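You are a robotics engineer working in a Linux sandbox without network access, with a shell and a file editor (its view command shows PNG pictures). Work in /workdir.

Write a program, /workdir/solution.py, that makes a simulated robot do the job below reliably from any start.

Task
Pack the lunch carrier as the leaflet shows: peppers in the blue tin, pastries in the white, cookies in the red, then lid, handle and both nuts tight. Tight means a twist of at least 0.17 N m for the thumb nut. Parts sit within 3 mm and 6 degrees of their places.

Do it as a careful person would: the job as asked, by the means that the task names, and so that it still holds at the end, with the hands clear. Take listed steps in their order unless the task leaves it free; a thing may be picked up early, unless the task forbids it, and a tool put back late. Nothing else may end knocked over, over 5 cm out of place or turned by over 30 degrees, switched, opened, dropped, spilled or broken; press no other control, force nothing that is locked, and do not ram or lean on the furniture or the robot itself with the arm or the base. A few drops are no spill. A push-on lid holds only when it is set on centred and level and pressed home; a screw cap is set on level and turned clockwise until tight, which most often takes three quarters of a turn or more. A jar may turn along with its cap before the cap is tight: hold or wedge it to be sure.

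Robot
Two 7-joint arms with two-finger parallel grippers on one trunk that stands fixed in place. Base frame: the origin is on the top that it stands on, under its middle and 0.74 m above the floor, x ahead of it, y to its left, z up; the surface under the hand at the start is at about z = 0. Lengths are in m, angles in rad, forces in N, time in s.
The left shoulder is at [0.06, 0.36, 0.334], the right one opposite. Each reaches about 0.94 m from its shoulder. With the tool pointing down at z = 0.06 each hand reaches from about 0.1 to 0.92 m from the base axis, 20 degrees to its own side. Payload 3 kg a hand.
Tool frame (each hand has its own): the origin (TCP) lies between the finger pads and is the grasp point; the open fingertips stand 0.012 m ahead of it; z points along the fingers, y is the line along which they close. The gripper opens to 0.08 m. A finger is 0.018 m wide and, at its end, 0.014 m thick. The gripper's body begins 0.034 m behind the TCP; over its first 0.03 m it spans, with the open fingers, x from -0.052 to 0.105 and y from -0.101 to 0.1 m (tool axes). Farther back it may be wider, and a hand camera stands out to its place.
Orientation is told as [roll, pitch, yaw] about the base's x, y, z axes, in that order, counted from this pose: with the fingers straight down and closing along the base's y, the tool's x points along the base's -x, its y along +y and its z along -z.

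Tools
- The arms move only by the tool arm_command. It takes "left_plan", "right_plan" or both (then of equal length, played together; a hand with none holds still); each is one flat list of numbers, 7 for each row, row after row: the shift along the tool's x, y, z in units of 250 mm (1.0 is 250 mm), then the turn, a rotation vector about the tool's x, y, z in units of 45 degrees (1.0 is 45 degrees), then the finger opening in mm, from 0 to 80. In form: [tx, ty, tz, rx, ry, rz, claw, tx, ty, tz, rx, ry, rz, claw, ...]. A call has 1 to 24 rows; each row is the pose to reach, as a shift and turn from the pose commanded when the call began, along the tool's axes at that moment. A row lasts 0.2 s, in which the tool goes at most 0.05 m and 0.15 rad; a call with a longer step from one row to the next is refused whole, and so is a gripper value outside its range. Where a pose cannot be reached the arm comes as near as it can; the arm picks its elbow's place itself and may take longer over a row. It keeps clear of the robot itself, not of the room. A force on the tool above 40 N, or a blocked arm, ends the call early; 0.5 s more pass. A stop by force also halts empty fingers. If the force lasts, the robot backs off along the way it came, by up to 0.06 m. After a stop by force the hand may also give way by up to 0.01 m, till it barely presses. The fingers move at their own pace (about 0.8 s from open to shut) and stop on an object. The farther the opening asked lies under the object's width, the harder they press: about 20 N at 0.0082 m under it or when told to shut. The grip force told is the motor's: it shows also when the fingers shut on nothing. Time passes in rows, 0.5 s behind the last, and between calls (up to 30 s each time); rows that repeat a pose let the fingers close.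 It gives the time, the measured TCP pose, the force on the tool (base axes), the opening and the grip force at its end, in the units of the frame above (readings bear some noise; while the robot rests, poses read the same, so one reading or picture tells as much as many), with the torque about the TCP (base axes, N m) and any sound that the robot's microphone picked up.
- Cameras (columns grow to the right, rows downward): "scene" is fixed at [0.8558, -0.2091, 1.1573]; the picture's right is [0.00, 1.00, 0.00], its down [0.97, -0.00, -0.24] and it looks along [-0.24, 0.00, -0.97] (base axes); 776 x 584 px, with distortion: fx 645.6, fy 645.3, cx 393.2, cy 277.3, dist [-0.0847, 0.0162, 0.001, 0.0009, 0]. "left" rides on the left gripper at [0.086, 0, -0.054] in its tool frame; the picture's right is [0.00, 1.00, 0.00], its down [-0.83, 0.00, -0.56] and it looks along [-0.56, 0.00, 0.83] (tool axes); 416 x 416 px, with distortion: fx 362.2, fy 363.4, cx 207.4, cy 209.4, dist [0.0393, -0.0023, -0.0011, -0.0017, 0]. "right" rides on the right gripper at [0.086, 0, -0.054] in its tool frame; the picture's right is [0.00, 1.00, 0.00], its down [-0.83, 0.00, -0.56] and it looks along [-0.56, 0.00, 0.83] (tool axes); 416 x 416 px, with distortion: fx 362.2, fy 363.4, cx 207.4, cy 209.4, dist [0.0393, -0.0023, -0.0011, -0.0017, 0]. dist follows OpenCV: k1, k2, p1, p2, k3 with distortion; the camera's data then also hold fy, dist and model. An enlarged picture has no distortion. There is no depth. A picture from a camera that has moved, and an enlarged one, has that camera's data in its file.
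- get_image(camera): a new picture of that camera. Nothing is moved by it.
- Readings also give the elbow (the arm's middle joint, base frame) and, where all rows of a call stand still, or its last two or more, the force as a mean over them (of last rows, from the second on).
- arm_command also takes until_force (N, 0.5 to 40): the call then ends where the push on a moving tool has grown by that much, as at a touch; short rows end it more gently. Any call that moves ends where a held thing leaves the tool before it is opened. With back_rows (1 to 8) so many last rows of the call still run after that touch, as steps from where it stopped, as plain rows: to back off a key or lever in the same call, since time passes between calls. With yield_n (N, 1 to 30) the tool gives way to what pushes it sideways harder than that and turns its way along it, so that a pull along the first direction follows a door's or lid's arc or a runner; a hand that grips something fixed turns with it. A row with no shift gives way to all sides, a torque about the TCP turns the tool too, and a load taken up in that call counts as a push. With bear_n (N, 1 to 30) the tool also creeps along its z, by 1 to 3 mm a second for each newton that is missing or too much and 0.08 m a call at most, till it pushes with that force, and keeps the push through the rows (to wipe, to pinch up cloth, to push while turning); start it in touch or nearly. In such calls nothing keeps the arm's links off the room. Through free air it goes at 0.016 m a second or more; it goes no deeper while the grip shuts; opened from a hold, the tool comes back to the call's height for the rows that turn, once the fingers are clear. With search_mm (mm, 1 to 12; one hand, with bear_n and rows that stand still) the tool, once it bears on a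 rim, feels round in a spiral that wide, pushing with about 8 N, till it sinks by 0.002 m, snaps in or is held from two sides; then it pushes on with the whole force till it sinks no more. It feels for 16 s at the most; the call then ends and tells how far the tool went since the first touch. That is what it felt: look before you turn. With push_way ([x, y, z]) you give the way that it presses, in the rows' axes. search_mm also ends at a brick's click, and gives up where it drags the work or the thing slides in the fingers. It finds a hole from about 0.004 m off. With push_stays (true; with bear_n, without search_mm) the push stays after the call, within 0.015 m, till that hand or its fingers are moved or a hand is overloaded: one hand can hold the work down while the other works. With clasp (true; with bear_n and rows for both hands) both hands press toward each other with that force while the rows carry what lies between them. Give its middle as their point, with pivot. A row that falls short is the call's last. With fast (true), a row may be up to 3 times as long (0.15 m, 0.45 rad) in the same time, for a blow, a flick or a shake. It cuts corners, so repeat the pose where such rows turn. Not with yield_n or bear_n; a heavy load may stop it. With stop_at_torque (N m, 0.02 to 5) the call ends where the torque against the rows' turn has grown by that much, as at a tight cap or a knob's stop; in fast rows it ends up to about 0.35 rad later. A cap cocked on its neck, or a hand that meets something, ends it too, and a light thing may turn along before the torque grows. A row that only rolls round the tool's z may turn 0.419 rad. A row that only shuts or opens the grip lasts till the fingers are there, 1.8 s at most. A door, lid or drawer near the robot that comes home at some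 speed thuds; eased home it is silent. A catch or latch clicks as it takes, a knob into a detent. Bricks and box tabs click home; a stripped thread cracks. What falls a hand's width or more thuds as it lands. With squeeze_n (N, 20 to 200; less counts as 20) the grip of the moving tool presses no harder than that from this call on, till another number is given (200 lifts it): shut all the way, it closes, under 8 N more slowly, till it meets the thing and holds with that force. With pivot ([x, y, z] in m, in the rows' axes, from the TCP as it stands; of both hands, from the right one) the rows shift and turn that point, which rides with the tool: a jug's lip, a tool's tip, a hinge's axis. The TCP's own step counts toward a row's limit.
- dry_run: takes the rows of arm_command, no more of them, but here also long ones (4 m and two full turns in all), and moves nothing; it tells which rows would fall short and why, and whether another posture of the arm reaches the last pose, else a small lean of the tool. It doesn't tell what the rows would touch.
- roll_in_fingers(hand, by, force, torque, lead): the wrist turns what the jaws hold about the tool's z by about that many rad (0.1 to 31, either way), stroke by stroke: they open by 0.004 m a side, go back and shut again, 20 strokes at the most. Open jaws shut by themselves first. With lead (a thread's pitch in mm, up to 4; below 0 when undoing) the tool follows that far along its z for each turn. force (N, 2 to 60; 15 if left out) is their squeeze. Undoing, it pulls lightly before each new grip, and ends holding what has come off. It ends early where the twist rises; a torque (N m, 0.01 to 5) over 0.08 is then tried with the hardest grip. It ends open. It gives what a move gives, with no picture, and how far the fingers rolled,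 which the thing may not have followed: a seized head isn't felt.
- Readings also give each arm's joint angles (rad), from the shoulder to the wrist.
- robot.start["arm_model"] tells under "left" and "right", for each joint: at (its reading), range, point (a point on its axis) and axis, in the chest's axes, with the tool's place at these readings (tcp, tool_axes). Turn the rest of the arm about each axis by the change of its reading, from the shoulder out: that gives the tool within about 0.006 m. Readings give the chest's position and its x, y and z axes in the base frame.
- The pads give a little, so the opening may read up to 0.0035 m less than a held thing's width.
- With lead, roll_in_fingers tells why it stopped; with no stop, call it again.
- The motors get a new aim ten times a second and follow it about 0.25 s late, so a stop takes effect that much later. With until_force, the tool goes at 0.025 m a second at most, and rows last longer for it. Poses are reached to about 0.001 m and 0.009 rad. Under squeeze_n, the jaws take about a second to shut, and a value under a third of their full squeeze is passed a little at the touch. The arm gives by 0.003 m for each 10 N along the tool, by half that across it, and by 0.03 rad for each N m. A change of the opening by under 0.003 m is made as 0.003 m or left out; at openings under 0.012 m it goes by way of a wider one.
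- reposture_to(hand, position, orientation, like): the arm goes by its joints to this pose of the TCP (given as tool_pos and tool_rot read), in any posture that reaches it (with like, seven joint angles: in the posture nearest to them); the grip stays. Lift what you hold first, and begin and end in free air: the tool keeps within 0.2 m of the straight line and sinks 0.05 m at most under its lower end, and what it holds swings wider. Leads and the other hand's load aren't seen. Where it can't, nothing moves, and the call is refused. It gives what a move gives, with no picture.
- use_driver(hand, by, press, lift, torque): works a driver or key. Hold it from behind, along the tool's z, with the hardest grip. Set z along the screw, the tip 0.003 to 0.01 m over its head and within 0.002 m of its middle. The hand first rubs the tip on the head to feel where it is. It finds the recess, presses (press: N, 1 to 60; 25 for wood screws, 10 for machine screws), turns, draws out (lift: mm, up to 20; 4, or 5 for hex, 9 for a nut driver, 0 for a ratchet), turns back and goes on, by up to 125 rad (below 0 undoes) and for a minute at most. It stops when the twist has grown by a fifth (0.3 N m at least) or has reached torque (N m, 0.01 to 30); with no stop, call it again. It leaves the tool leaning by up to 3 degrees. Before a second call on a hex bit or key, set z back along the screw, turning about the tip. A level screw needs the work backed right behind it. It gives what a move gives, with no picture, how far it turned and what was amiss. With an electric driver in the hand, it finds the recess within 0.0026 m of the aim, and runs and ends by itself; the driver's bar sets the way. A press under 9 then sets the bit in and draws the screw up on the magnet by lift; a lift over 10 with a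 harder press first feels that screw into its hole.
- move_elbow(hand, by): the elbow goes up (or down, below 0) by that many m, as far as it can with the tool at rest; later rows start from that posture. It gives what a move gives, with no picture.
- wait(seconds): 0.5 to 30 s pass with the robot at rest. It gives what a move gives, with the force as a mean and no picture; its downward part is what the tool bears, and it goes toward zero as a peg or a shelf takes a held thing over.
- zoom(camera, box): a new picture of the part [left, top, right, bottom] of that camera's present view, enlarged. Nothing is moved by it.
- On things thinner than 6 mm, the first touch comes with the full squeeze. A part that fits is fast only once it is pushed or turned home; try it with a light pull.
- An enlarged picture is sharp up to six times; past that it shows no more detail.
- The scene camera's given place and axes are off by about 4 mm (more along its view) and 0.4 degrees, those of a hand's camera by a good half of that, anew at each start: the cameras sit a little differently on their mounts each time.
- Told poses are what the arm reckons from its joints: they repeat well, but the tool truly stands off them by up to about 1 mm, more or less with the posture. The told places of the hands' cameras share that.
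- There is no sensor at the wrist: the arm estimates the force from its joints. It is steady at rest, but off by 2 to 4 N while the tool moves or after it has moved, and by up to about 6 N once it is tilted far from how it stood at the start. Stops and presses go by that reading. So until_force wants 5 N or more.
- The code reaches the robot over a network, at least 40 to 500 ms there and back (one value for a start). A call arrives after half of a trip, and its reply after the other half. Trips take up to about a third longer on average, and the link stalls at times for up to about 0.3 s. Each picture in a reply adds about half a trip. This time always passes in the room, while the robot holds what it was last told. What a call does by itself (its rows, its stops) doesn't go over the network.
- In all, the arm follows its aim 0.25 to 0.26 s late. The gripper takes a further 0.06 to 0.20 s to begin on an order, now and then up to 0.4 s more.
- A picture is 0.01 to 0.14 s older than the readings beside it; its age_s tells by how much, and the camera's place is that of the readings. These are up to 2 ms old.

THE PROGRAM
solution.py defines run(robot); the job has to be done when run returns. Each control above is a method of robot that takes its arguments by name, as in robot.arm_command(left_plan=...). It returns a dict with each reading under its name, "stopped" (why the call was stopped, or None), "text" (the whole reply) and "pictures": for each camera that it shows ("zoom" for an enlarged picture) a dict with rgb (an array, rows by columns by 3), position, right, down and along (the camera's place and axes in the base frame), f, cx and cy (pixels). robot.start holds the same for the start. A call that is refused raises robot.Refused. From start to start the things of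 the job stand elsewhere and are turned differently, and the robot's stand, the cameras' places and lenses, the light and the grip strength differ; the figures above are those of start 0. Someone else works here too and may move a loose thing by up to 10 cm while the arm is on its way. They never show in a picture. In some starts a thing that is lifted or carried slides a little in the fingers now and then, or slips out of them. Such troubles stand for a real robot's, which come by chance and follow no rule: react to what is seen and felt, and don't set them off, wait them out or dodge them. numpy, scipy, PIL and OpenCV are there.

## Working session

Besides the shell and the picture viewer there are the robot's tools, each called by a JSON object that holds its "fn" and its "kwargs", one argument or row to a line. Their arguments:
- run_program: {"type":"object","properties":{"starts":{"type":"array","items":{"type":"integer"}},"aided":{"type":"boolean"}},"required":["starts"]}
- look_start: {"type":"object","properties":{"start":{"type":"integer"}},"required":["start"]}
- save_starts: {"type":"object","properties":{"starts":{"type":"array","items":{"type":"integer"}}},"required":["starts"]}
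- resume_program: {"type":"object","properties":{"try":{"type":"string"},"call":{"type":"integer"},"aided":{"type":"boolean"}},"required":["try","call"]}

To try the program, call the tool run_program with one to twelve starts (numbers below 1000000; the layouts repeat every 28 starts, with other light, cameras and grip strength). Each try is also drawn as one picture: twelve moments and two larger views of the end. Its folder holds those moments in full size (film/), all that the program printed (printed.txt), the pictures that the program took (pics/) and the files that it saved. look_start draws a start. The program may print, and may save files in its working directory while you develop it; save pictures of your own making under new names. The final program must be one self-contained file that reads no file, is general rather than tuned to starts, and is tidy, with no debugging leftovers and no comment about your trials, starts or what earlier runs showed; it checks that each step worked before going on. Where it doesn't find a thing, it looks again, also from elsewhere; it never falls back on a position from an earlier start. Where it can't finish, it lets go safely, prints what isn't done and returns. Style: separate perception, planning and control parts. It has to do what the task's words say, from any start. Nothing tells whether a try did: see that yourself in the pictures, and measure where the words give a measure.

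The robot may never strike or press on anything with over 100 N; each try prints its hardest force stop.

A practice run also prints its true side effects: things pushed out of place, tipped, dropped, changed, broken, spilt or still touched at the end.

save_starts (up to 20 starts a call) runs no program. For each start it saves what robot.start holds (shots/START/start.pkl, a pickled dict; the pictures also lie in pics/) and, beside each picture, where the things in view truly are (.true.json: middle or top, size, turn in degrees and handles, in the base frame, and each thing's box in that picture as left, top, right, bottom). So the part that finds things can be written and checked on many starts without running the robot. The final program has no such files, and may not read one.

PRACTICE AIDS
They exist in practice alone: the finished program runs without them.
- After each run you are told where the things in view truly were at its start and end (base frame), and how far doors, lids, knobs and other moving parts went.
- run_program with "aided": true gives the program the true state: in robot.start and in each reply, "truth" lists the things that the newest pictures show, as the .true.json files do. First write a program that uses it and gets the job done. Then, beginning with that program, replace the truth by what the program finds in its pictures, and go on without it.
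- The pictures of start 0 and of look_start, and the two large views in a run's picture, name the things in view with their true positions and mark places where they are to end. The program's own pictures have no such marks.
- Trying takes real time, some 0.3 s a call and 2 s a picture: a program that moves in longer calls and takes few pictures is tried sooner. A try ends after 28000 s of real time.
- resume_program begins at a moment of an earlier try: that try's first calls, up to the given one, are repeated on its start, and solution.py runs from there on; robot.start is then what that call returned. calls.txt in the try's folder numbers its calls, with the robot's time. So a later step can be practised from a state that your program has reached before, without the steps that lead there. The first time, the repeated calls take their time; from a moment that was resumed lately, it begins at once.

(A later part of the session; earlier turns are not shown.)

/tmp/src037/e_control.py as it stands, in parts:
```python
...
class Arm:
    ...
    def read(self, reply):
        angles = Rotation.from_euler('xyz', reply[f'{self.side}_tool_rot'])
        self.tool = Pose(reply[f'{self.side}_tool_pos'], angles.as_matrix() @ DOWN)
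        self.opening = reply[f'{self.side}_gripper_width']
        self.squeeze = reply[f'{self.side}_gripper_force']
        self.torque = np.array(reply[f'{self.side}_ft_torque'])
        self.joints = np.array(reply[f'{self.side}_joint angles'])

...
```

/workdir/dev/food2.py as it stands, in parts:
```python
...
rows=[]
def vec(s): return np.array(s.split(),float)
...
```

```bash
cd /workdir; cat dev/food2.py; python3 dev/food2.py '03[457]' pepper | tail -170 | cut -c1-170
```

```text
"""food2.py regex : error of each food just before release, and after (own check, truth); + is inward"""
import sys,re,glob,numpy as np,ast
rows=[]
def vec(s): return np.array(s.split(),float)
for d in sorted(glob.glob('runs/0*')):
    if not re.search(sys.argv[1],d): continue
    try: L=open(d+'/log.txt').read().splitlines()
    except: continue
    T={}
    for l in open(d+'/truth.txt'):
        a,b,c=l.split(' ',2); T[int(a)]=c
    for i,l in enumerate(L):
        if not re.search(r"\] confirm (pepper|pastry|cookie)",l): continue
        js=[j for j in range(i-1,max(i-12,0),-1) if 'gauge -> load' in L[j]]
        if not js or any('MISHAP' in x or 'seek' in x for x in L[js[0]:i]): continue
        j=js[0]; load=vec(re.search(r"load in tool \[(.*?)\] nominal \[(.*?)\]",L[j])[1])-vec(re.search(r"nominal \[(.*?)\]",L[j])[1])
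        g=re.search(r"gauge \| (pepper|pastry|cookie) p=\[(.*?)\].*?\| (.*?) p=\[(.*?)\] yaw=(\S+)",L[j-1])
        mv=[x for x in L[j+1:i] if 'until_force' in x]
        if not g or not mv: continue
        arm=re.search(r"\} (.) \[",mv[-1])[1]
        pos=lambda x: vec(re.search(r" %s \[(.*?)\] h"%arm,x)[1])
        before=pos([x for x in L[:j] if re.search(r"\} .*\b%s \[.*?\] h"%arm,x)][-1]); 
        opened=[x for x in L[j+1:i] if "plan': 1}" in x][0]; after=pos(opened)
        k=re.search(r"\[ *(\d+).*?\| \w+ p=\[(.*?)\].*?\| .*? p=\[(.*?)\] yaw=(\S+)",L[i+1])
        def rel(p,t,yaw,kind):
            a=np.radians(yaw); d=p[:2]-t[:2]; r=np.array([np.cos(a)*d[0]+np.sin(a)*d[1],-np.sin(a)*d[0]+np.cos(a)*d[1]])
            nom=np.array([27.7*np.sign(r[0]),0]) if kind=='pastry' else 22.7*np.sign(r)
            u=nom/np.linalg.norm(nom); e=r-nom
            return np.array([-e@u, u[0]*e[1]-u[1]*e[0]])
        p0=vec(g[2])+after-before; pre=rel(p0,vec(g[4]),float(g[5]),g[1])
        p,t=vec(k[2]),vec(k[3]); own=rel(p,t,float(k[4]),g[1]); tr=np.full(2,np.nan)
        for n in range(int(k[1]),int(k[1])-4,-1):
            if n in T:
                items=ast.literal_eval(T[n]); f=[x for x in items if g[1] in x[0] and np.linalg.norm(np.array(x[1][:2])*1000-p[:2])<8]; tin=[x for x in items if g[3].split()[0] in x[0] and 'tin' in x[0]]
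                if f and tin: tr=rel(np.array(f[0][1])*1000,np.array(tin[0][1])*1000,float(k[4]),g[1]); break
        rows.append((d[5:],g[1],arm,p0[2]-t[2]-6,pre,own,tr,load,re.search(r' w([\d.]+)',opened)[1]))
for kind in sys.argv[2:] or ('pepper','pastry','cookie'):
    R=sorted((r for r in rows if r[1]==kind),key=lambda r:r[3])
    if sys.argv[2:]:
        for r in R: print('%s %s fall %4.1f pre %4.1f %4.1f | own-pre %4.1f %4.1f | own %4.1f %4.1f | true %4.1f %4.1f | load %4.1f %4.1f %4.1f w%s'%(r[0],r[2],r[3],*r[4],*(r[5]-r[4]),*r[5],*r[6],*r[7],r[8]))
    for lo,hi in ((-9,8),(8,40)):
        S=[r for r in R if lo<=r[3]<hi]
        if S:
            pre,own,tr=(np.array([r[k] for r in S]) for k in (4,5,6))
            print(kind,lo,hi,len(S),*[f'{n} {np.nanmean(v,0).round(2)}+-{np.nanstd(v,0).round(2)}' for n,v in (('pre',pre),('own-pre',own-pre),('own',own),('true',tr))])
034_start59 l fall  0.3 pre -0.3  0.3 | own-pre  0.7  0.0 | own  0.4  0.3 | true -0.4  1.3 | load -0.1  0.2  0.0 w41.4
035_start78 l fall  0.5 pre  0.9 -0.2 | own-pre  0.4 -0.8 | own  1.2 -1.1 | true  0.2 -1.3 | load -1.7  0.2 -1.2 w41.9
034_start59 l fall  0.6 pre -0.2 -0.3 | own-pre  0.3  0.1 | own  0.1 -0.2 | true -0.4 -0.2 | load  0.7 -0.4  0.1 w41.6
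037_start98 l fall  0.7 pre -0.4  0.6 | own-pre  2.4 -1.1 | own  1.9 -0.5 | true  1.0  0.2 | load -1.1  0.3  1.0 w41.8
037_start108 l fall  0.7 pre -0.1 -0.1 | own-pre -0.9 -0.0 | own -1.1 -0.1 | true -0.1 -0.4 | load -1.0 -0.6  2.7 w42.0
034_start66 l fall  0.9 pre  1.1  0.5 | own-pre -0.0  0.3 | own  1.0  0.8 | true  1.0  0.1 | load  0.3  0.2 -0.1 w42.0
037_start102 l fall  0.9 pre  0.5  0.2 | own-pre  0.3  0.0 | own  0.7  0.2 | true  0.2 -0.2 | load  0.3 -0.1  0.8 w41.9
035_start81 l fall  1.0 pre  0.8  0.0 | own-pre -0.1  0.5 | own  0.7  0.5 | true  1.2  0.9 | load -0.7 -0.1  0.0 w42.2
037_start90 l fall  1.0 pre  0.0 -0.5 | own-pre  0.5  0.9 | own  0.5  0.4 | true  0.1 -0.1 | load  0.6 -0.1  1.0 w41.9
037_start102 l fall  1.0 pre  0.1 -0.3 | own-pre -1.2 -0.1 | own -1.1 -0.4 | true -0.4  0.6 | load -0.8  0.5  0.7 w41.7
037_start103 l fall  1.0 pre  0.3 -0.1 | own-pre  0.1 -1.0 | own  0.4 -1.1 | true  0.9 -0.4 | load -0.3  0.4  0.2 w41.9
034_start58 l fall  1.1 pre -0.1  0.9 | own-pre -0.1 -1.0 | own -0.2 -0.1 | true -0.5 -0.3 | load -0.5 -0.0 -0.6 w41.4
035_start82 l fall  1.1 pre -0.3 -0.1 | own-pre  1.3 -0.6 | own  1.0 -0.8 | true -0.4 -0.8 | load -0.4 -0.2  0.2 w42.0
035_start93 l fall  1.1 pre -0.4  0.5 | own-pre  1.2  1.4 | own  0.8  1.9 | true  0.3  1.3 | load  0.6 -0.5  0.7 w42.0
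035_start70 l fall  1.1 pre -0.8  0.3 | own-pre  1.1 -0.6 | own  0.3 -0.2 | true  0.2 -0.4 | load  0.1  0.4 -1.3 w42.1
037_start98 l fall  1.1 pre  0.4 -0.1 | own-pre  0.4 -1.2 | own  0.7 -1.3 | true  0.7 -1.2 | load -0.3  0.2  1.4 w41.8
037_start100 l fall  1.1 pre -1.3  0.9 | own-pre  1.4 -0.3 | own  0.2  0.6 | true  0.7  0.6 | load -0.6 -0.1  0.0 w41.6
037_start95 l fall  1.2 pre -0.4  0.5 | own-pre  0.5 -0.1 | own  0.2  0.4 | true  0.3  0.9 | load  0.0  0.2  0.3 w42.2
034_start60 l fall  1.2 pre -0.4  0.1 | own-pre  0.5  0.2 | own  0.1  0.3 | true -0.1  0.2 | load  0.2  0.3  0.3 w41.5
034_start63 l fall  1.2 pre  0.5  0.0 | own-pre -0.3  0.0 | own  0.2  0.0 | true -0.3  0.1 | load -0.6  0.3 -0.0 w41.7
035_start76 l fall  1.2 pre  0.3 -0.4 | own-pre  0.5  0.3 | own  0.8 -0.1 | true  1.0 -0.2 | load  0.1  0.3 -0.4 w42.4
037_start107 l fall  1.2 pre  0.1 -0.4 | own-pre  0.1  0.0 | own  0.1 -0.3 | true  0.3  0.0 | load  0.3 -0.2  1.0 w41.8
035_start69 l fall  1.2 pre  1.2  0.1 | own-pre -2.8  0.6 | own -1.7  0.7 | true -1.0  0.1 | load -1.3 -0.2 -0.4 w42.1
035_start93 l fall  1.2 pre -0.1  0.5 | own-pre -0.2 -0.3 | own -0.2  0.3 | true -1.1 -0.1 | load -0.3  0.2  0.1 w41.6
037_start95 l fall  1.3 pre  0.1 -0.3 | own-pre  0.2  0.1 | own  0.3 -0.1 | true  0.3 -0.5 | load  0.1  0.1 -0.7 w42.2
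034_start61 l fall  1.3 pre  0.4  0.1 | own-pre  1.7  0.5 | own  2.1  0.6 | true  1.6  1.0 | load  0.5  0.2 -0.2 w41.1
034_start58 l fall  1.3 pre -0.3 -0.0 | own-pre  1.5 -0.5 | own  1.1 -0.6 | true  0.2 -1.3 | load  0.1 -0.2 -0.1 w41.4
035_start85 l fall  1.3 pre  0.1 -0.5 | own-pre  1.0  0.3 | own  1.1 -0.2 | true  0.2 -0.4 | load -0.6 -0.0 -0.5 w42.2
037_start105 l fall  1.3 pre -0.3 -0.5 | own-pre -0.2  0.2 | own -0.6 -0.3 | true -1.5 -0.5 | load -0.8  0.3  2.2 w41.9
034_start57 l fall  1.3 pre  0.1  0.2 | own-pre -0.7 -1.0 | own -0.6 -0.7 | true -1.2 -0.4 | load -0.1 -0.4 -0.4 w41.6
035_start86 l fall  1.4 pre -0.7  0.1 | own-pre  1.9 -0.1 | own  1.1  0.1 | true -0.5  0.1 | load -0.6  0.3  0.3 w42.2
035_start73 l fall  1.4 pre  0.3  0.2 | own-pre -0.9  0.4 | own -0.6  0.5 | true -0.4 -0.4 | load -0.0 -0.4  0.7 w41.9
034_start66 l fall  1.4 pre  0.0  0.4 | own-pre  2.2 -0.0 | own  2.2  0.4 | true  2.4  0.1 | load -1.3  0.2 -0.3 w42.0
035_start85 l fall  1.4 pre -0.7 -0.0 | own-pre -0.2 -1.1 | own -0.9 -1.1 | true  0.2 -0.3 | load  0.8  0.5  0.4 w42.0
034_start68 l fall  1.4 pre  0.2 -0.2 | own-pre  0.5 -0.1 | own  0.7 -0.3 | true -0.1 -0.2 | load -1.1 -0.1 -1.4 w42.2
034_start67 l fall  1.5 pre -0.1  0.3 | own-pre -0.4  0.4 | own -0.5  0.7 | true -0.4  0.2 | load -0.6 -0.2 -1.1 w41.4
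037_start87 l fall  1.5 pre  0.6  0.7 | own-pre  0.6 -1.0 | own  1.2 -0.2 | true  1.0 -0.4 | load -0.7 -0.1  0.1 w41.6
037_start106 l fall  1.6 pre  0.4  0.2 | own-pre  0.6 -1.0 | own  1.0 -0.8 | true  0.7 -0.3 | load  0.2 -0.2 -0.3 w41.2
035_start71 l fall  1.6 pre -0.3  0.6 | own-pre -1.3 -0.8 | own -1.5 -0.2 | true -1.4 -0.0 | load -1.5  0.4  1.5 w41.8
035_start71 l fall  1.6 pre  0.5  0.6 | own-pre -1.6  0.2 | own -1.1  0.7 | true -1.9  0.8 | load -0.4  0.2 -0.1 w41.7
037_start107 l fall  1.7 pre -0.2  0.2 | own-pre  0.1 -0.9 | own -0.1 -0.6 | true -1.2 -1.4 | load -0.2 -0.0 -0.1 w41.8
034_start56 l fall  1.7 pre -0.2 -0.8 | own-pre -1.4  1.2 | own -1.6  0.4 | true -1.5 -0.5 | load -2.1  0.3  3.1 w41.6
035_start86 l fall  1.8 pre  0.0  0.3 | own-pre  0.1  0.2 | own  0.2  0.5 | true  0.5 -0.2 | load -0.6 -0.0 -1.0 w42.2
034_start67 l fall  1.8 pre -0.2 -0.9 | own-pre -1.6 -0.4 | own -1.8 -1.3 | true -0.4 -1.2 | load -0.3 -0.7  0.9 w41.4
035_start76 l fall  1.8 pre -0.3 -0.4 | own-pre  1.0 -0.3 | own  0.6 -0.7 | true  0.2 -0.6 | load -0.4 -0.1 -1.2 w41.2
034_start60 l fall  1.9 pre  0.5 -0.7 | own-pre  0.1 -0.8 | own  0.6 -1.4 | true  1.0 -0.6 | load  0.6 -0.2 -0.6 w41.5
034_start61 l fall  1.9 pre -0.4 -0.1 | own-pre -1.0  0.5 | own -1.4  0.4 | true -1.3 -0.0 | load -0.1  0.1  0.6 w41.1
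034_start68 l fall  2.0 pre -0.4  0.1 | own-pre  0.1  0.2 | own -0.3  0.3 | true -0.6  0.7 | load  0.2  0.4  0.0 w41.8
034_start57 l fall  2.1 pre  0.5 -0.5 | own-pre -0.6  0.3 | own -0.0 -0.2 | true -0.5  0.3 | load  0.4  0.2 -0.9 w41.7
035_start82 l fall  2.1 pre -0.4  0.1 | own-pre  0.4  0.4 | own -0.0  0.4 | true  0.3 -0.1 | load  0.2 -0.1 -0.0 w42.0
035_start83 l fall  2.2 pre -0.4  0.6 | own-pre -0.4  0.2 | own -0.8  0.8 | true -1.3  0.4 | load -1.1  0.3  1.3 w42.2
034_start64 l fall  2.2 pre  0.2  0.7 | own-pre -1.2 -0.7 | own -1.1 -0.0 | true -0.5  0.2 | load  0.6 -0.2 -0.8 w42.1
037_start108 l fall  2.5 pre  0.9 -0.7 | own-pre -0.5 -0.3 | own  0.4 -1.0 | true -0.1 -0.4 | load -1.7  0.8  0.6 w41.2
034_start64 l fall  2.8 pre  0.1  0.2 | own-pre  0.6 -0.3 | own  0.7 -0.0 | true  1.0  0.0 | load -1.2 -0.2  1.6 w42.1
037_start103 l fall  2.8 pre -0.2 -0.3 | own-pre -0.2  1.1 | own -0.4  0.8 | true -0.7  0.8 | load -1.2  0.6  0.2 w42.0
035_start82 l fall  2.9 pre  0.1 -0.4 | own-pre -1.0  1.0 | own -0.9  0.5 | true -1.1 -0.1 | load -2.6  0.3  1.1 w42.0
035_start73 l fall  3.0 pre -0.7  0.6 | own-pre -0.8 -1.3 | own -1.5 -0.7 | true -1.1  0.4 | load -0.1  0.2  0.5 w41.6
037_start90 l fall  3.2 pre -0.9  1.2 | own-pre  1.7 -1.3 | own  0.8 -0.1 | true  0.1 -0.0 | load -0.9  0.6 -0.3 w42.0
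037_start87 l fall  3.4 pre -0.4  0.3 | own-pre -0.5  0.3 | own -0.9  0.6 | true -1.9  1.0 | load -2.7 -0.2  2.5 w41.6
034_start63 l fall  3.4 pre -0.5 -0.4 | own-pre -0.0  0.8 | own -0.5  0.4 | true -0.9  0.9 | load -1.4  0.1 -0.3 w42.1
034_start65 l fall  3.6 pre -0.2  0.7 | own-pre -0.7  1.0 | own -1.0  1.7 | true -0.4  1.4 | load -0.6  0.7  0.2 w42.0
037_start100 l fall  3.6 pre  0.3  0.2 | own-pre -0.0  0.2 | own  0.3  0.4 | true -0.7  0.4 | load -0.9  0.2  0.1 w41.6
037_start106 l fall  3.7 pre  0.6  0.1 | own-pre  0.1 -0.6 | own  0.7 -0.5 | true  0.2 -1.2 | load  1.1  0.6  0.1 w41.4
035_start81 l fall  3.9 pre -1.1 -0.3 | own-pre  1.1 -1.2 | own  0.0 -1.5 | true  0.2 -1.7 | load -0.7 -0.1  0.4 w41.1
035_start69 l fall  4.1 pre  0.3 -0.4 | own-pre  0.0  0.2 | own  0.4 -0.2 | true -1.0  0.2 | load -1.2  0.2 -0.7 w41.3
035_start70 l fall  4.1 pre  0.1 -0.2 | own-pre  1.0  0.3 | own  1.1  0.1 | true  1.0  0.2 | load -1.1  0.5 -0.9 w41.2
037_start87 l fall  4.5 pre  0.3  0.0 | own-pre  0.3 -0.8 | own  0.6 -0.7 | true -0.4 -0.3 | load -0.8 -0.6 -0.2 w41.6
037_start112 l fall  4.7 pre  0.4 -0.5 | own-pre  0.5 -0.2 | own  0.9 -0.7 | true  0.7 -0.4 | load  0.4 -0.0  0.9 w42.0
035_start83 l fall  5.1 pre  1.6  0.0 | own-pre -2.6  0.2 | own -1.1  0.3 | true -0.5  1.0 | load -2.8 -0.0  0.5 w42.0
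037_start112 l fall  5.3 pre  0.2 -0.4 | own-pre  0.2 -1.0 | own  0.4 -1.4 | true  0.2 -1.3 | load -0.9  1.4  0.9 w42.0
037_start105 l fall  5.8 pre -0.2 -0.1 | own-pre -0.1  0.5 | own -0.3  0.4 | true -0.7  0.0 | load -1.9 -0.1  0.4 w41.6
034_start58 l fall  5.8 pre -0.4  0.0 | own-pre  0.6 -2.7 | own  0.1 -2.7 | true -0.4 -3.2 | load -2.1 -0.1  0.2 w41.2
035_start78 l fall  6.1 pre  0.4 -1.1 | own-pre -1.2  0.8 | own -0.8 -0.3 | true -0.6 -0.7 | load  1.0  0.3 -2.5 w41.9
035_start86 l fall  6.4 pre  0.1  0.4 | own-pre  0.1  0.4 | own  0.2  0.8 | true -0.2  1.0 | load -2.6 -0.0 -0.1 w41.8
037_start105 l fall  6.5 pre -0.0 -1.1 | own-pre  0.6  1.0 | own  0.5 -0.1 | true  1.1  1.1 | load  1.7 -0.2 -0.4 w41.9
037_start108 l fall  6.5 pre  0.4 -0.0 | own-pre  0.2 -0.4 | own  0.6 -0.4 | true  0.8 -0.9 | load  0.8  0.3  0.5 w42.0
034_start64 r fall  6.8 pre -0.4 -0.1 | own-pre -0.6  0.0 | own -1.0 -0.1 | true -1.9 -0.0 | load -1.2  0.3 -0.1 w41.2
034_start56 l fall  6.9 pre -0.1  0.5 | own-pre -0.2  0.7 | own -0.2  1.1 | true  0.3  0.8 | load -2.0  0.3 -0.7 w41.6
035_start69 l fall  7.1 pre  0.2  0.2 | own-pre  0.4  0.5 | own  0.5  0.7 | true -0.6  0.9 | load -1.3 -0.2 -0.3 w41.3
034_start65 l fall  7.6 pre  0.5 -0.4 | own-pre  0.3  0.0 | own  0.8 -0.3 | true  0.3 -0.8 | load -1.5 -0.0 -0.1 w42.0
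037_start90 l fall  7.6 pre  0.3 -0.3 | own-pre -0.1  0.6 | own  0.3  0.3 | true -0.7 -0.6 | load -1.4  0.5  2.2 w42.0
034_start66 l fall  7.8 pre  0.7 -0.3 | own-pre -1.7  1.0 | own -1.0  0.7 | true -0.4  0.1 | load -2.6  0.3 -0.5 w41.8
034_start56 l fall  7.9 pre  0.2  1.1 | own-pre -0.4 -0.5 | own -0.2  0.6 | true -0.5  1.3 | load -1.6 -0.4 -1.5 w41.6
035_start85 r fall  8.1 pre -0.1  0.4 | own-pre -2.1 -0.1 | own -2.2  0.3 | true -1.9  0.3 | load -1.6 -0.2  1.0 w41.8
035_start93 l fall  8.1 pre  0.6 -0.1 | own-pre  0.5  0.6 | own  1.1  0.5 | true -0.4  0.6 | load -1.3  0.2  0.2 w41.6
037_start103 l fall  8.4 pre -0.2  0.2 | own-pre -0.4  0.1 | own -0.6  0.2 | true -1.3  0.0 | load -0.4  0.5  1.9 w42.0
037_start100 l fall  8.5 pre  0.3 -0.8 | own-pre -1.6  0.1 | own -1.3 -0.6 | true -1.3 -0.4 | load -1.5 -0.1  2.3 w41.2
037_start107 l fall  8.7 pre  0.1  0.1 | own-pre -0.2 -0.4 | own -0.0 -0.3 | true  0.3  0.0 | load -0.8 -0.8  1.2 w41.8
035_start76 l fall  9.0 pre  0.4  0.7 | own-pre -0.5  0.9 | own -0.1  1.6 | true -0.4  1.6 | load -0.6 -0.1  0.7 w42.0
034_start61 l fall  9.1 pre  0.1  0.7 | own-pre -0.4  0.4 | own -0.3  1.1 | true -1.2  1.3 | load -0.9 -0.0  0.9 w41.1
037_start100 l fall  9.2 pre  0.7  0.8 | own-pre -1.1 -0.1 | own -0.3  0.7 | true -1.5  1.0 | load -1.0 -0.0  1.4 w41.4
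034_start58 l fall  9.2 pre -0.8 -0.2 | own-pre  0.9  0.8 | own  0.1  0.7 | true -0.5 -0.3 | load -0.8 -0.2  0.1 w41.4
037_start95 l fall  9.4 pre -0.8 -0.5 | own-pre -0.6  0.5 | own -1.4  0.0 | true -1.1 -0.5 | load -1.0  0.6  0.8 w42.2
034_start65 l fall  9.6 pre  1.0  0.1 | own-pre  0.5  1.0 | own  1.5  1.1 | true  0.3  0.7 | load  0.1 -0.4 -0.8 w42.0
035_start73 l fall  9.9 pre -1.9 -0.6 | own-pre  0.1  0.9 | own -1.8  0.3 | true -2.6  0.2 | load -0.5 -0.0  0.7 w41.6
034_start67 l fall  9.9 pre -0.2  1.0 | own-pre  0.3 -0.5 | own  0.1  0.5 | true -0.4  0.2 | load  0.7 -0.0 -0.1 w41.4
035_start83 l fall 10.0 pre  0.4  0.5 | own-pre -1.7 -0.8 | own -1.3 -0.3 | true -1.3  0.4 | load -1.7  0.7  0.2 w42.0
034_start59 l fall 10.2 pre -0.6 -0.5 | own-pre  0.3  0.2 | own -0.3 -0.4 | true -0.4 -0.2 | load -0.0  0.1 -0.6 w41.3
035_start81 l fall 10.2 pre -1.0  0.2 | own-pre  1.6 -0.4 | own  0.6 -0.2 | true -0.6  0.2 | load  0.1 -0.2  0.4 w41.4
037_start98 l fall 10.3 pre  0.4  0.4 | own-pre -0.2 -0.3 | own  0.2  0.1 | true  0.2 -0.3 | load -0.7  0.2  1.5 w42.0
034_start68 l fall 10.4 pre -0.7 -0.6 | own-pre -0.6 -0.1 | own -1.4 -0.7 | true -1.5  0.2 | load -0.8  0.6  1.7 w41.8
034_start57 l fall 10.4 pre  0.2 -0.1 | own-pre -1.3 -0.2 | own -1.1 -0.4 | true -1.2 -0.4 | load -0.9  0.1  0.4 w41.8
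035_start83 l fall 10.4 pre  0.2 -0.8 | own-pre  0.9  1.4 | own  1.1  0.6 | true  0.9  0.8 | load -0.4 -0.3 -0.7 w42.0
034_start64 l fall 10.7 pre -0.8  0.9 | own-pre  0.7 -1.7 | own -0.1 -0.8 | true  0.3 -0.6 | load  0.2 -0.1  2.0 w41.2
034_start59 l fall 10.9 pre -0.0  1.1 | own-pre -0.5  0.0 | own -0.5  1.1 | true -0.4  1.2 | load -0.3 -0.2  0.3 w41.4
035_start76 l fall 11.1 pre  1.1  0.8 | own-pre  0.4 -0.3 | own  1.5  0.5 | true  1.0  0.1 | load -0.6  0.1  0.8 w41.2
035_start93 l fall 11.3 pre -0.7  1.0 | own-pre -1.3 -0.9 | own -2.0  0.2 | true -1.1 -0.1 | load -1.1 -0.1  0.9 w42.0
034_start63 l fall 11.3 pre -0.5 -1.0 | own-pre -0.9  0.2 | own -1.4 -0.8 | true -1.2 -0.5 | load -1.0 -0.0  0.6 w42.1
035_start69 l fall 11.6 pre -0.4 -0.1 | own-pre -0.9 -0.3 | own -1.3 -0.3 | true -1.0  0.0 | load -0.5  0.5  0.7 w42.1
034_start60 l fall 11.7 pre -1.1  0.2 | own-pre  0.7 -0.2 | own -0.4 -0.0 | true -1.1  0.1 | load  0.2  0.1  0.4 w41.5
035_start70 l fall 11.7 pre -0.5 -0.0 | own-pre -0.2 -0.4 | own -0.7 -0.5 | true -0.6 -0.9 | load -0.2  1.3 -0.4 w42.1
034_start65 l fall 11.8 pre -1.3  0.9 | own-pre -0.3 -1.8 | own -1.6 -0.9 | true -1.1 -0.7 | load -1.1  0.9 -0.1 w41.8
034_start60 l fall 11.9 pre -0.0 -0.0 | own-pre  0.2  1.0 | own  0.2  1.0 | true -0.1  0.2 | load -1.2  0.4  0.4 w41.8
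035_start85 l fall 12.0 pre -0.7 -0.2 | own-pre  1.8  0.4 | own  1.1  0.2 | true  0.2 -0.5 | load  0.2  0.5 -0.3 w42.0
034_start63 l fall 12.0 pre -1.1 -0.1 | own-pre  2.1  1.4 | own  1.0  1.3 | true  0.5  0.5 | load -0.1 -0.1  0.2 w41.3
037_start112 l fall 12.2 pre -0.9 -0.1 | own-pre  0.2  1.2 | own -0.6  1.1 | true -1.0  0.5 | load  0.0  0.2  1.1 w42.0
037_start103 l fall 12.4 pre  0.1 -0.8 | own-pre -0.1  0.3 | own -0.1 -0.5 | true  0.2 -1.2 | load -0.5 -0.3  0.1 w42.0
037_start105 l fall 12.4 pre -0.5  0.4 | own-pre  1.2  0.2 | own  0.8  0.6 | true -0.7  0.0 | load  0.5 -0.5  1.2 w41.6
034_start56 l fall 12.5 pre  0.0  0.0 | own-pre -0.4 -0.5 | own -0.3 -0.5 | true -1.0  0.5 | load -0.2  0.1 -0.4 w41.6
037_start107 l fall 12.6 pre -0.3  0.7 | own-pre  1.8  0.3 | own  1.5  1.0 | true  2.4  0.7 | load  0.0 -0.1  1.0 w41.8
037_start112 l fall 12.6 pre -0.2  0.0 | own-pre -0.5 -0.7 | own -0.6 -0.6 | true -1.0  0.5 | load -0.6  0.3  0.6 w42.0
035_start82 l fall 12.9 pre -0.5 -0.0 | own-pre  0.4  0.2 | own -0.1  0.2 | true -0.4  0.6 | load  0.0  0.1 -0.1 w42.0
034_start57 r fall 13.1 pre -0.5 -0.0 | own-pre  0.3 -0.3 | own -0.2 -0.4 | true -1.2 -0.3 | load -0.2  0.2 -1.1 w41.9
037_start98 l fall 13.1 pre -0.4 -0.1 | own-pre  1.1  0.3 | own  0.7  0.2 | true -0.3  0.5 | load  0.2 -0.2  0.4 w41.8
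035_start73 l fall 13.4 pre -0.2  0.6 | own-pre  1.6  0.3 | own  1.4  0.9 | true  1.0  0.9 | load  0.4  0.4  0.1 w41.9
035_start71 l fall 13.4 pre -0.3 -1.5 | own-pre  0.4  0.1 | own  0.1 -1.3 | true -0.5 -1.8 | load  0.6 -0.1 -0.8 w41.7
035_start86 l fall 13.4 pre -0.8  0.0 | own-pre  1.0 -1.9 | own  0.2 -1.8 | true -0.8 -0.8 | load  0.4 -0.0  0.8 w41.8
035_start70 l fall 13.4 pre -1.2 -0.5 | own-pre -0.2  1.2 | own -1.4  0.7 | true -1.7  0.7 | load -0.3 -0.3  1.4 w42.3
037_start87 l fall 13.8 pre  0.3  0.1 | own-pre -1.3 -0.0 | own -1.0  0.1 | true -1.1  0.3 | load  0.1  0.3  0.5 w41.6
037_start90 l fall 13.9 pre  0.2 -0.1 | own-pre -0.2  0.9 | own -0.0  0.8 | true -0.5  0.6 | load  0.6 -0.2  1.8 w42.0
034_start61 l fall 14.0 pre  0.2 -0.2 | own-pre  0.6 -0.4 | own  0.8 -0.6 | true  1.5 -0.4 | load  0.0 -0.2 -0.5 w41.1
037_start106 l fall 14.1 pre -0.9 -0.3 | own-pre  0.9  0.5 | own  0.1  0.2 | true -1.0  0.6 | load -0.6 -0.1 -0.8 w41.2
037_start95 l fall 14.4 pre  0.3  0.1 | own-pre -0.1  0.2 | own  0.2  0.2 | true -0.4  0.2 | load  0.1  0.2  0.5 w41.8
034_start67 l fall 14.4 pre  0.2 -0.7 | own-pre -1.3  1.0 | own -1.1  0.3 | true -1.8  0.2 | load -1.1 -0.6 -0.5 w41.4
035_start78 l fall 14.7 pre  0.5  0.5 | own-pre  2.4  0.6 | own  2.9  1.1 | true  3.5  0.5 | load -0.3 -0.0  1.1 w41.2
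034_start66 l fall 14.8 pre -0.9 -0.0 | own-pre  0.9  0.2 | own -0.0  0.1 | true -1.1  0.8 | load  0.5  0.4 -1.2 w41.8
035_start81 l fall 15.0 pre -0.4  0.6 | own-pre  1.0  0.0 | own  0.6  0.6 | true  0.7 -0.3 | load  0.1  0.1 -0.5 w41.4
035_start71 l fall 15.7 pre  0.1 -0.3 | own-pre  0.2  0.7 | own  0.3  0.4 | true  0.3  0.8 | load -0.2 -0.6 -1.0 w41.7
034_start68 l fall 15.8 pre -0.6 -0.5 | own-pre  1.0  0.5 | own  0.4  0.0 | true -0.1 -0.3 | load  0.4 -0.7 -1.3 w41.8
037_start106 l fall 16.3 pre  0.1 -0.4 | own-pre -0.8 -0.7 | own -0.7 -1.0 | true  0.2 -1.2 | load  1.2  0.6  1.3 w42.3
037_start108 l fall 17.3 pre -0.3  0.1 | own-pre -0.1  0.3 | own -0.4  0.4 | true -0.6  0.8 | load  1.0  0.1 -0.3 w42.0
037_start102 l fall 17.3 pre  1.0 -0.2 | own-pre  1.7  0.6 | own  2.8  0.3 | true  3.0 -0.3 | load -1.7 -0.4  1.8 w41.6
pepper -9 8 83 pre [0.03 0.02]+-[0.49 0.47] own-pre [ 0.04 -0.07]+-[0.95 0.71] own [ 0.07 -0.05]+-[0.87 0.73] true [-0.14 -0.06]+-[0.83 0.77]
pepper 8 40 59 pre [-0.23  0.02]+-[0.61 0.54] own-pre [0.13 0.11]+-[0.99 0.7 ] own [-0.09  0.14]+-[1.06 0.69] true [-0.4   0.14]+-[1.11 0.65]
```

```bash
cd /workdir; grep -n -i "pepper\|TIN_INSIDE\|TIN_OUTSIDE\|DIVIDER\|cookie\|pastry" src/a_geometry.py | cut -c1-220; python3 - <<'EOF'
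import re
s=open('dev/food2.py').read()
s=s.replace("        rows.append((d[5:]","""        tilt=np.nan
        n0=int(re.search(r"\\[ *(\\d+)",L[j])[1])
        for n in range(n0,n0-3,-1):
            if n in T:
                f=[x for x in ast.literal_eval(T[n]) if g[1] in x[0] and np.linalg.norm(np.array(x[1][:2])*1000-vec(g[2])[:2])<8]
                if f: tilt=f[0][3]; break
        load=np.r_[load,tilt,float(re.search(r"tilt=(\\S+)",L[j-1])[1]),vec(re.search(r"rot \\[(.*?)\\]",L[j])[1])[1]]
        rows.append((d[5:]""")
s=s.replace("load %4.1f %4.1f %4.1f w%s","load %4.1f %4.1f %4.1f tilt true %2.0f own %3.1f rot %4.1f w%s")
open('dev/food2.py','w').write(s)
EOF
python3 dev/food2.py '03[457]' pepper | awk '$4>=8' | sort -k23,23n | cut -c1-170 | awk '{print $1,$4,"pre",$6,"own-pre",$10,"true",$18,$19,"load",$22,"tilt",$27,$29,$31}' | sort -k13,13n | tail -32; python3 dev/food2.py '03[457]'
```

```text
147:            rim = circle(TIN_INSIDE, self.points[:, 2].max() / MM, count=120)
148:            points = np.vstack([points[np.hypot(points[:, 0], points[:, 1]) > TIN_INSIDE * MM], rim])
167:                in_opening = np.hypot(rim[:, 0], rim[:, 1]) < TIN_INSIDE * MM
168:                through &= ~(by_the_top & in_opening & (np.hypot(points[near, 0], points[near, 1]) < TIN_OUTSIDE * MM))
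212:TIN_OUTSIDE, TIN_INSIDE, TIN_FOOT, TIN_FLOOR, DIVIDER_TOP = 57.0, 54.6, 6.0, 6.0, 15.0
220:    solids = [lathe([(TIN_OUTSIDE, TIN_FOOT), (TIN_OUTSIDE, height - 0.2)], floor=TIN_FLOOR, paint=paint),
221:              Solid(corners((-1.4, 1.4), (-53, 53), (TIN_FLOOR, DIVIDER_TOP)), drawn=False)]
223:        solids.append(Solid(corners((-53, 53), (-1.4, 1.4), (TIN_FLOOR, DIVIDER_TOP)), drawn=False))
224:    edges = [ring(TIN_OUTSIDE, height - 0.2)]
284:    'pepper': round_shape([[(11, 0), (18.2, 6), (19.6, 27), (15.75, 37)], [(13.6, 37), (12, 40), (4, 41.4)]],
286:    'pastry': round_shape([[(20.7, 0), (22.8, 2), (24.4, 6), (24.5, 17.5), (23.3, 19.8), (18, 21.2)]], ['baked']),
287:    'cookie': round_shape([[(14, 0), (17.8, 2.2), (19.85, 4.3), (19.85, 10.7), (16, 16), (6, 19.3)], [(4.5, 19), (4, 21), (1, 22)]],
296:FOODS = ('pepper', 'pastry', 'cookie')
297:FALLEN_TILT = {'pepper': 86 * DEG, 'nut': 90 * DEG, 'handle': 94 * DEG}  # how the parts that can fall over come to lie
298:PARTS = {'blue tin': 1, 'pepper': 4, 'white tin': 1, 'pastry': 2, 'red tin': 1, 'cookie': 4, 'lid': 1, 'handle': 1, 'nut': 2}
368:            top[np.linalg.norm(places, axis=-1) < TIN_INSIDE * MM - margin] = solid.floor * MM
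037_start98 13.1 pre -0.4 own-pre 1.1 true -0.3 0.5 load 0.2 tilt 0 0.2 0.3
pepper 59 pre [-0.23 own-pre [0.13 true true [-0.4 load  tilt   
pepper 83 pre [0.03 own-pre [ true 0.73] true load 0.77] tilt   
034_start56 12.5 pre 0.0 own-pre -0.4 true -1.0 0.5 load -0.2 tilt 1 1.1 0.8
034_start57 13.1 pre -0.5 own-pre 0.3 true -1.2 -0.3 load -0.2 tilt 1 0.6 -0.1
034_start58 9.2 pre -0.8 own-pre 0.9 true -0.5 -0.3 load -0.8 tilt 1 0.6 0.2
034_start59 10.9 pre -0.0 own-pre -0.5 true -0.4 1.2 load -0.3 tilt 1 0.7 0.8
034_start60 11.7 pre -1.1 own-pre 0.7 true -1.1 0.1 load 0.2 tilt 1 0.9 0.6
034_start60 11.9 pre -0.0 own-pre 0.2 true -0.1 0.2 load -1.2 tilt 1 0.2 -0.6
034_start61 9.1 pre 0.1 own-pre -0.4 true -1.2 1.3 load -0.9 tilt 1 0.6 0.6
034_start63 12.0 pre -1.1 own-pre 2.1 true 0.5 0.5 load -0.1 tilt 1 1.2 -0.2
034_start65 9.6 pre 1.0 own-pre 0.5 true 0.3 0.7 load 0.1 tilt 1 0.7 0.0
034_start67 14.4 pre 0.2 own-pre -1.3 true -1.8 0.2 load -1.1 tilt 1 0.6 -0.2
035_start70 13.4 pre -1.2 own-pre -0.2 true -1.7 0.7 load -0.3 tilt 1 0.9 0.1
035_start73 13.4 pre -0.2 own-pre 1.6 true 1.0 0.9 load 0.4 tilt 1 0.9 0.7
035_start76 11.1 pre 1.1 own-pre 0.4 true 1.0 0.1 load -0.6 tilt 1 0.5 0.2
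035_start83 10.0 pre 0.4 own-pre -1.7 true -1.3 0.4 load -1.7 tilt 1 0.2 0.6
035_start83 10.4 pre 0.2 own-pre 0.9 true 0.9 0.8 load -0.4 tilt 1 1.1 1.5
035_start85 8.1 pre -0.1 own-pre -2.1 true -1.9 0.3 load -1.6 tilt 1 0.6 0.0
035_start93 8.1 pre 0.6 own-pre 0.5 true -0.4 0.6 load -1.3 tilt 1 0.8 0.3
037_start100 9.2 pre 0.7 own-pre -1.1 true -1.5 1.0 load -1.0 tilt 1 0.5 0.2
037_start102 17.3 pre 1.0 own-pre 1.7 true 3.0 -0.3 load -1.7 tilt 1 0.4 1.1
037_start103 8.4 pre -0.2 own-pre -0.4 true -1.3 0.0 load -0.4 tilt 1 0.2 0.5
037_start105 12.4 pre -0.5 own-pre 1.2 true -0.7 0.0 load 0.5 tilt 1 0.6 0.7
037_start106 16.3 pre 0.1 own-pre -0.8 true 0.2 -1.2 load 1.2 tilt 1 0.3 0.9
037_start108 17.3 pre -0.3 own-pre -0.1 true -0.6 0.8 load 1.0 tilt 1 0.3 0.5
037_start112 12.2 pre -0.9 own-pre 0.2 true -1.0 0.5 load 0.0 tilt 1 0.1 0.4
037_start87 13.8 pre 0.3 own-pre -1.3 true -1.1 0.3 load 0.1 tilt 1 0.3 0.9
037_start90 13.9 pre 0.2 own-pre -0.2 true -0.5 0.6 load 0.6 tilt 1 0.3 0.3
037_start95 14.4 pre 0.3 own-pre -0.1 true -0.4 0.2 load 0.1 tilt 1 0.1 0.7
034_start64 10.7 pre -0.8 own-pre 0.7 true 0.3 -0.6 load 0.2 tilt 2 1.9 0.6
034_start68 10.4 pre -0.7 own-pre -0.6 true -1.5 0.2 load -0.8 tilt 2 1.2 0.1
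pepper -9 8 83 pre [0.03 0.02]+-[0.49 0.47] own-pre [ 0.04 -0.07]+-[0.95 0.71] own [ 0.07 -0.05]+-[0.87 0.73] true [-0.14 -0.06]+-[0.83 0.77]
pepper 8 40 59 pre [-0.23  0.02]+-[0.61 0.54] own-pre [0.13 0.11]+-[0.99 0.7 ] own [-0.09  0.14]+-[1.06 0.69] true [-0.4   0.14]+-[1.11 0.65]
pastry -9 8 39 pre [ 0.75 -0.08]+-[0.91 0.48] own-pre [-0.79  0.22]+-[1.63 0.97] own [-0.04  0.14]+-[1.47 0.9 ] true [-0.34  0.17]+-[0.58 0.72]
pastry 8 40 28 pre [ 0.72 -0.03]+-[0.92 0.51] own-pre [-0.55  0.29]+-[1.   1.31] own [0.17 0.26]+-[0.54 1.15] true [-0.11  0.23]+-[0.66 0.96]
cookie -9 8 59 pre [-0.05  0.  ]+-[0.37 0.37] own-pre [0.4 0. ]+-[0.64 0.37] own [0.35 0.01]+-[0.62 0.42] true [ 0.43 -0.06]+-[0.74 0.61]
cookie 8 40 65 pre [-0.16  0.01]+-[0.5  0.42] own-pre [ 0.75 -0.09]+-[0.65 0.46] own [ 0.59 -0.08]+-[0.61 0.42] true [0.66 0.04]+-[0.79 0.62]
```

```bash
cd /workdir; cat >> dev/food2.py <<'EOF'
import os
if os.environ.get('REG'):
  for kind in ('pepper','pastry','cookie'):
    for pat in ('03[45]','037'):
      R=[r for r in rows if r[1]==kind and re.match(pat,r[0]) and not np.isnan(r[6][0])]
      if len(R)<8: continue
      X=np.array([[1,r[7][0],r[7][2],r[3],r[4][0]] for r in R])
      for name,y in (('true',np.array([r[6][0] for r in R])),('own',np.array([r[5][0] for r in R]))):
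        c,*_=np.linalg.lstsq(X,y,rcond=None); res=y-X@c
        se=np.sqrt(np.diag(np.linalg.inv(X.T@X)))*res.std()
        print(kind,pat,len(R),name,'sd %.2f -> %.2f'%(y.std(),res.std()),'const,loadx,loadz,fall,pre',c.round(2),'se',se.round(2),'load mean/sd',X[:,1:3].mean(0).round(2),X[:,1:3].std(0).round(2))
EOF
REG=1 python3 dev/food2.py '03[457]' | tail -12
```

```text
pepper 03[45] 95 true sd 0.96 -> 0.86 const,loadx,loadz,fall,pre [-0.07  0.34 -0.06  0.    0.64] se [0.16 0.11 0.11 0.02 0.17] load mean/sd [-0.54 -0.01] [0.83 0.85]
pepper 03[45] 95 own sd 1.01 -> 0.91 const,loadx,loadz,fall,pre [ 0.12  0.33 -0.2   0.01  0.53] se [0.17 0.12 0.12 0.02 0.18] load mean/sd [-0.54 -0.01] [0.83 0.85]
pepper 037 47 true sd 0.97 -> 0.89 const,loadx,loadz,fall,pre [ 0.19  0.2  -0.17 -0.01  0.6 ] se [0.24 0.16 0.17 0.03 0.27] load mean/sd [-0.38  0.76] [0.88 0.85]
pepper 037 47 own sd 0.82 -> 0.75 const,loadx,loadz,fall,pre [ 0.4   0.04 -0.25 -0.01  0.55] se [0.2  0.14 0.14 0.02 0.23] load mean/sd [-0.38  0.76] [0.88 0.85]
pastry 03[45] 46 true sd 0.59 -> 0.58 const,loadx,loadz,fall,pre [-0.35  0.04  0.01  0.02 -0.02] se [0.25 0.09 0.06 0.02 0.16] load mean/sd [-2.82  1.52] [1.56 1.74]
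pastry 03[45] 46 own sd 0.42 -> 0.39 const,loadx,loadz,fall,pre [0.09 0.1  0.09 0.03 0.14] se [0.17 0.06 0.04 0.02 0.11] load mean/sd [-2.82  1.52] [1.56 1.74]
pastry 037 21 true sd 0.70 -> 0.56 const,loadx,loadz,fall,pre [-0.96  0.11  0.09  0.05  0.25] se [0.39 0.09 0.09 0.02 0.21] load mean/sd [-6.29  5.26] [3.02 2.14]
pastry 037 21 own sd 1.96 -> 1.65 const,loadx,loadz,fall,pre [-1.46  0.18 -0.06  0.09  1.13] se [1.15 0.26 0.26 0.05 0.61] load mean/sd [-6.29  5.26] [3.02 2.14]
cookie 03[45] 87 true sd 0.74 -> 0.70 const,loadx,loadz,fall,pre [0.09 0.05 0.17 0.05 0.47] se [0.26 0.11 0.11 0.02 0.19] load mean/sd [1.13 0.24] [0.71 0.74]
cookie 03[45] 87 own sd 0.63 -> 0.58 const,loadx,loadz,fall,pre [-0.05  0.12  0.13  0.05  0.43] se [0.21 0.09 0.09 0.02 0.16] load mean/sd [1.13 0.24] [0.71 0.74]
cookie 037 37 true sd 0.84 -> 0.70 const,loadx,loadz,fall,pre [ 0.12 -0.28  0.26  0.05  0.38] se [0.34 0.14 0.11 0.03 0.3 ] load mean/sd [0.96 0.5 ] [0.91 1.45]
cookie 037 37 own sd 0.63 -> 0.51 const,loadx,loadz,fall,pre [ 0.25 -0.15  0.13  0.02  0.62] se [0.25 0.1  0.08 0.02 0.22] load mean/sd [0.96 0.5 ] [0.91 1.45]
```

```bash
cd /workdir; for r in 037_start102 035_start78; do n=$(grep -n "MISHAP" runs/$r/log.txt | grep "does not sit" | head -1 | cut -d: -f1); sed -n "$((n-22)),$((n))p" runs/$r/log.txt | cut -c1-330; echo; done
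```

```text
[  96  230.9]     arm {'left_plan': 14} l [668.5 216.5  84.9] h180.0 F[-1.3  0.4  0.9] Tz0.0 w51.7/0.0  
[  97  230.9]  fit021 pick | pepper p=[664.79 217.84   8.  ] yaw=0.0 tilt=0.0 q=0.68 d=[1.58 1.17 0.  ] r=[-0.  0.  0.] slips [[-0.0, -0.0, -0.6]] 
[  98  234.2]     arm {'left_plan': 3, 'until_force': 6.0} l [671.  218.   40.7] h-179.9 F[0.3 3.9 1.2] Tz0.14 w51.7/0.1  
[  99  236.1]     arm {'left_plan': 1, 'squeeze_n': 20} l [670.8 217.6  40.9] h-179.9 F[0.6 3.9 1.1] Tz0.14 w36.5/12.0  
[ 100  237.3]     arm {'left_plan': 2} l [671.  217.9  65.5] h-179.9 F[1.1 2.  0.6] Tz0.05 w36.5/12.5  
[ 101  237.3]  fit022 holds | pepper p=[663.65 217.88  32.52] yaw=-0.0 tilt=1.0 q=0.70 d=[-1.69 -0.12 -0.09] r=[ 0.08 -0.99  0.01] slips [[0.4, 0.5, 0.0]] paint 1.00 cpu 0.1
[ 101  237.3] pick -> True cpu 0.4
[ 102  241.4]     arm {'left_plan': 13} l [ 416.1 -165.1  212.1] h131.7 F[-0.6  2.4  0. ] Tz-0.05 w36.5/12.7  
[ 104  241.4] gauge left  blue tin
[ 104  241.4]  fit023 gauge | pepper p=[ 410.05 -158.26  177.96] yaw=-48.3 tilt=0.2 q=0.77 d=[-0.69  1.12 -1.26] r=[ 0.04  0.1  -0.01] | blue tin p=[ 432.47 -183.89    4.3 ] yaw=-3.3 tilt=0.0 q=0.77 d=[-0.12 -0.15  0.  ] r=[0.   0.   0.15] slips [[-0.6, -1.4, -0.6], [0.1, 0.6, -1.2]] paint 1.00 cpu 0.8
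[ 104  241.4] gauge -> load in tool [-0.72 -0.21 35.33] nominal [ 1.38  0.   33.55] rot [0.16 0.9  0.08] cpu 0.9
[ 105  248.9]     arm {'left_plan': 7, 'until_force': 6.0} l [ 416.6 -167.1   97.2] h131.7 F[0.6 2.3 1. ] Tz0.03 w36.5/12.5  
[ 107  248.9] gauge left  blue tin
[ 107  248.9]  fit024 gauge | pepper p=[ 410.96 -160.48   62.93] yaw=-48.3 tilt=0.4 q=0.74 d=[ 0.28 -0.16 -0.12] r=[-0.04 -0.24  0.03] | blue tin p=[ 432.34 -183.36    4.3 ] yaw=-3.4 tilt=0.0 q=0.70 d=[-0.13  0.53  0.  ] r=[-0.    0.   -0.03] slips [[-0.4, -1.0, -0.7], [0.0, 0.6, -1.7]] paint 1.00 cpu 0.9
[ 107  248.9] gauge -> load in tool [-0.33 -0.37 35.35] nominal [ 1.38  0.   33.55] rot [0.31 1.1  0.02] cpu 0.9
[ 108  253.4]     arm {'left_plan': 3, 'until_force': 6.0} l [ 417.5 -166.8   62. ] h131.7 F[1.7 2.4 0.2] Tz0.05 w36.5/12.3  
[ 109  254.9]     arm {'left_plan': 1} l [ 417.5 -166.6   61.9] h131.7 F[1.8 2.5 0.7] Tz0.05 w41.6/0.0  
[ 110  256.5]     arm {'left_plan': 4} l [ 416.6 -165.8  218. ] h131.7 F[ 0.3  1.8 -0.6] Tz0.05 w41.6/0.0  
[ 112  260.3]     arm {'left_plan': 12} l [ 443.1 -142.7  209. ] h-153.1 F[ 0.   2.2 -0.3] Tz-0.04 w41.6/0.0  
[ 113  260.3] confirm pepper 
[ 113  260.3]  fit025 fit_placed | pepper p=[ 412.84 -162.31    9.64] yaw=-48.4 tilt=0.5 q=0.75 d=[ 1.98 -3.02 -0.66] r=[ 0.24  0.42 -0.  ] | blue tin p=[ 432.55 -184.06    4.3 ] yaw=-3.5 tilt=0.0 q=0.77 d=[ 0.2  -0.69  0.  ] r=[ 0.   -0.   -0.11] slips [[-0.3, 0.6, -1.2], [0.1, -0.3, -1.2]] paint 1.00 cpu 0.8
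[ 113  260.3]  fit026 fit_placed | pepper p=[ 413.25 -162.44   10.11] yaw=-48.4 tilt=0.0 q=0.75 d=[ 2.24 -3.07 -0.19] r=[ 0.  0. -0.] | blue tin p=[ 432.55 -184.08    4.3 ] yaw=-3.5 tilt=0.0 q=0.77 d=[ 0.2  -0.72  0.  ] r=[ 0.   -0.   -0.13] slips [[-0.3, 0.7, -1.2], [0.1, -0.4, -1.2]] paint 1.00 cpu 0.9
[ 113  260.3] MISHAP in confirm the pepper does not sit in its place

pastry p=[567.46 106.58   8.  ] yaw=-0.0 tilt=0.0 q=0.89
cookie p=[497.35  42.44   8.  ] yaw=-0.0 tilt=0.0 q=0.87
cookie p=[420.15 208.89   8.  ] yaw=-0.0 tilt=0.0 q=0.87
cookie p=[507.12 -35.84   8.  ] yaw=-0.0 tilt=0.0 q=0.84
cookie p=[545.58 285.83   1.7 ] yaw=0.9 tilt=12.0 q=0.84
nut p=[509.27 225.36   8.  ] yaw=0.0 tilt=0.0 q=0.83
nut p=[643.02 161.19   8.  ] yaw=0.0 tilt=0.0 q=0.81
pepper p=[631.  243.3   8. ] yaw=-0.0 tilt=0.0 q=0.67
red tin p=[ 274.57 -381.83    0.  ] yaw=14.4 tilt=0.0 q=0.67
handle p=[367.54 108.83   9.26] yaw=-84.9 tilt=89.4 q=0.64
white tin p=[ 634.09 -599.63    8.  ] yaw=127.8 tilt=0.0 q=0.63
pepper p=[472.83 149.8    8.  ] yaw=-0.0 tilt=0.0 q=0.60
frame p=[ 418.8 -202.6   -0. ] yaw=15.0 tilt=0.0 q=0.56
blue tin p=[ 418.8 -202.6    4.3] yaw=15.0 tilt=0.0 q=0.73
pepper p=[ 435.24 -175.61   10.3 ] yaw=-120.2 tilt=0.0 q=0.80
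pepper p=[ 402.27 -230.63   10.3 ] yaw=60.4 tilt=0.0 q=0.72 cpu 49.3
[ 124  259.6] seek 
[ 125  293.7]     arm {'right_plan': 18} r [ 419.8 -266.6  223.1] h110.2 F[0.5 1.2 0.6] Tz0.08 w20.7/0.0  
[ 127  297.2]     arm {'right_plan': 12} r [ 475.  -172.   222.9] h-170.1 F[ 1.4 -2.2 -0.9] Tz-0.11 w20.7/0.1  
[ 128  297.2] confirm pepper 
[ 128  297.2]  fit023 fit_placed | pepper p=[ 397.83 -192.35   12.41] yaw=-30.0 tilt=5.9 q=0.22 d=[ 5.04 -4.7   2.  ] r=[-3.01 -5.02 -0.02] | blue tin p=[ 420.69 -202.38    4.3 ] yaw=14.7 tilt=0.0 q=0.75 d=[1.89 0.22 0.  ] r=[ 0.  -0.  -0.3] slips [[-0.5, 1.2, -2.1], [-0.3, -1.0, -1.9]] paint 0.00 cpu 1.0
[ 128  297.2]  fit024 fit_placed | pepper p=[ 395.3  -189.95   10.31] yaw=-30.0 tilt=0.0 q=0.18 d=[ 4.31 -3.39  0.01] r=[-0. -0. -0.] | blue tin p=[ 420.7  -202.42    4.3 ] yaw=14.7 tilt=0.0 q=0.75 d=[1.91 0.18 0.  ] r=[ 0.   -0.   -0.29] slips [[-0.5, 1.2, -2.1], [-0.2, -1.0, -1.9]] paint 0.00 cpu 0.9
[ 128  297.2] MISHAP in confirm the pepper does not sit in its place
```

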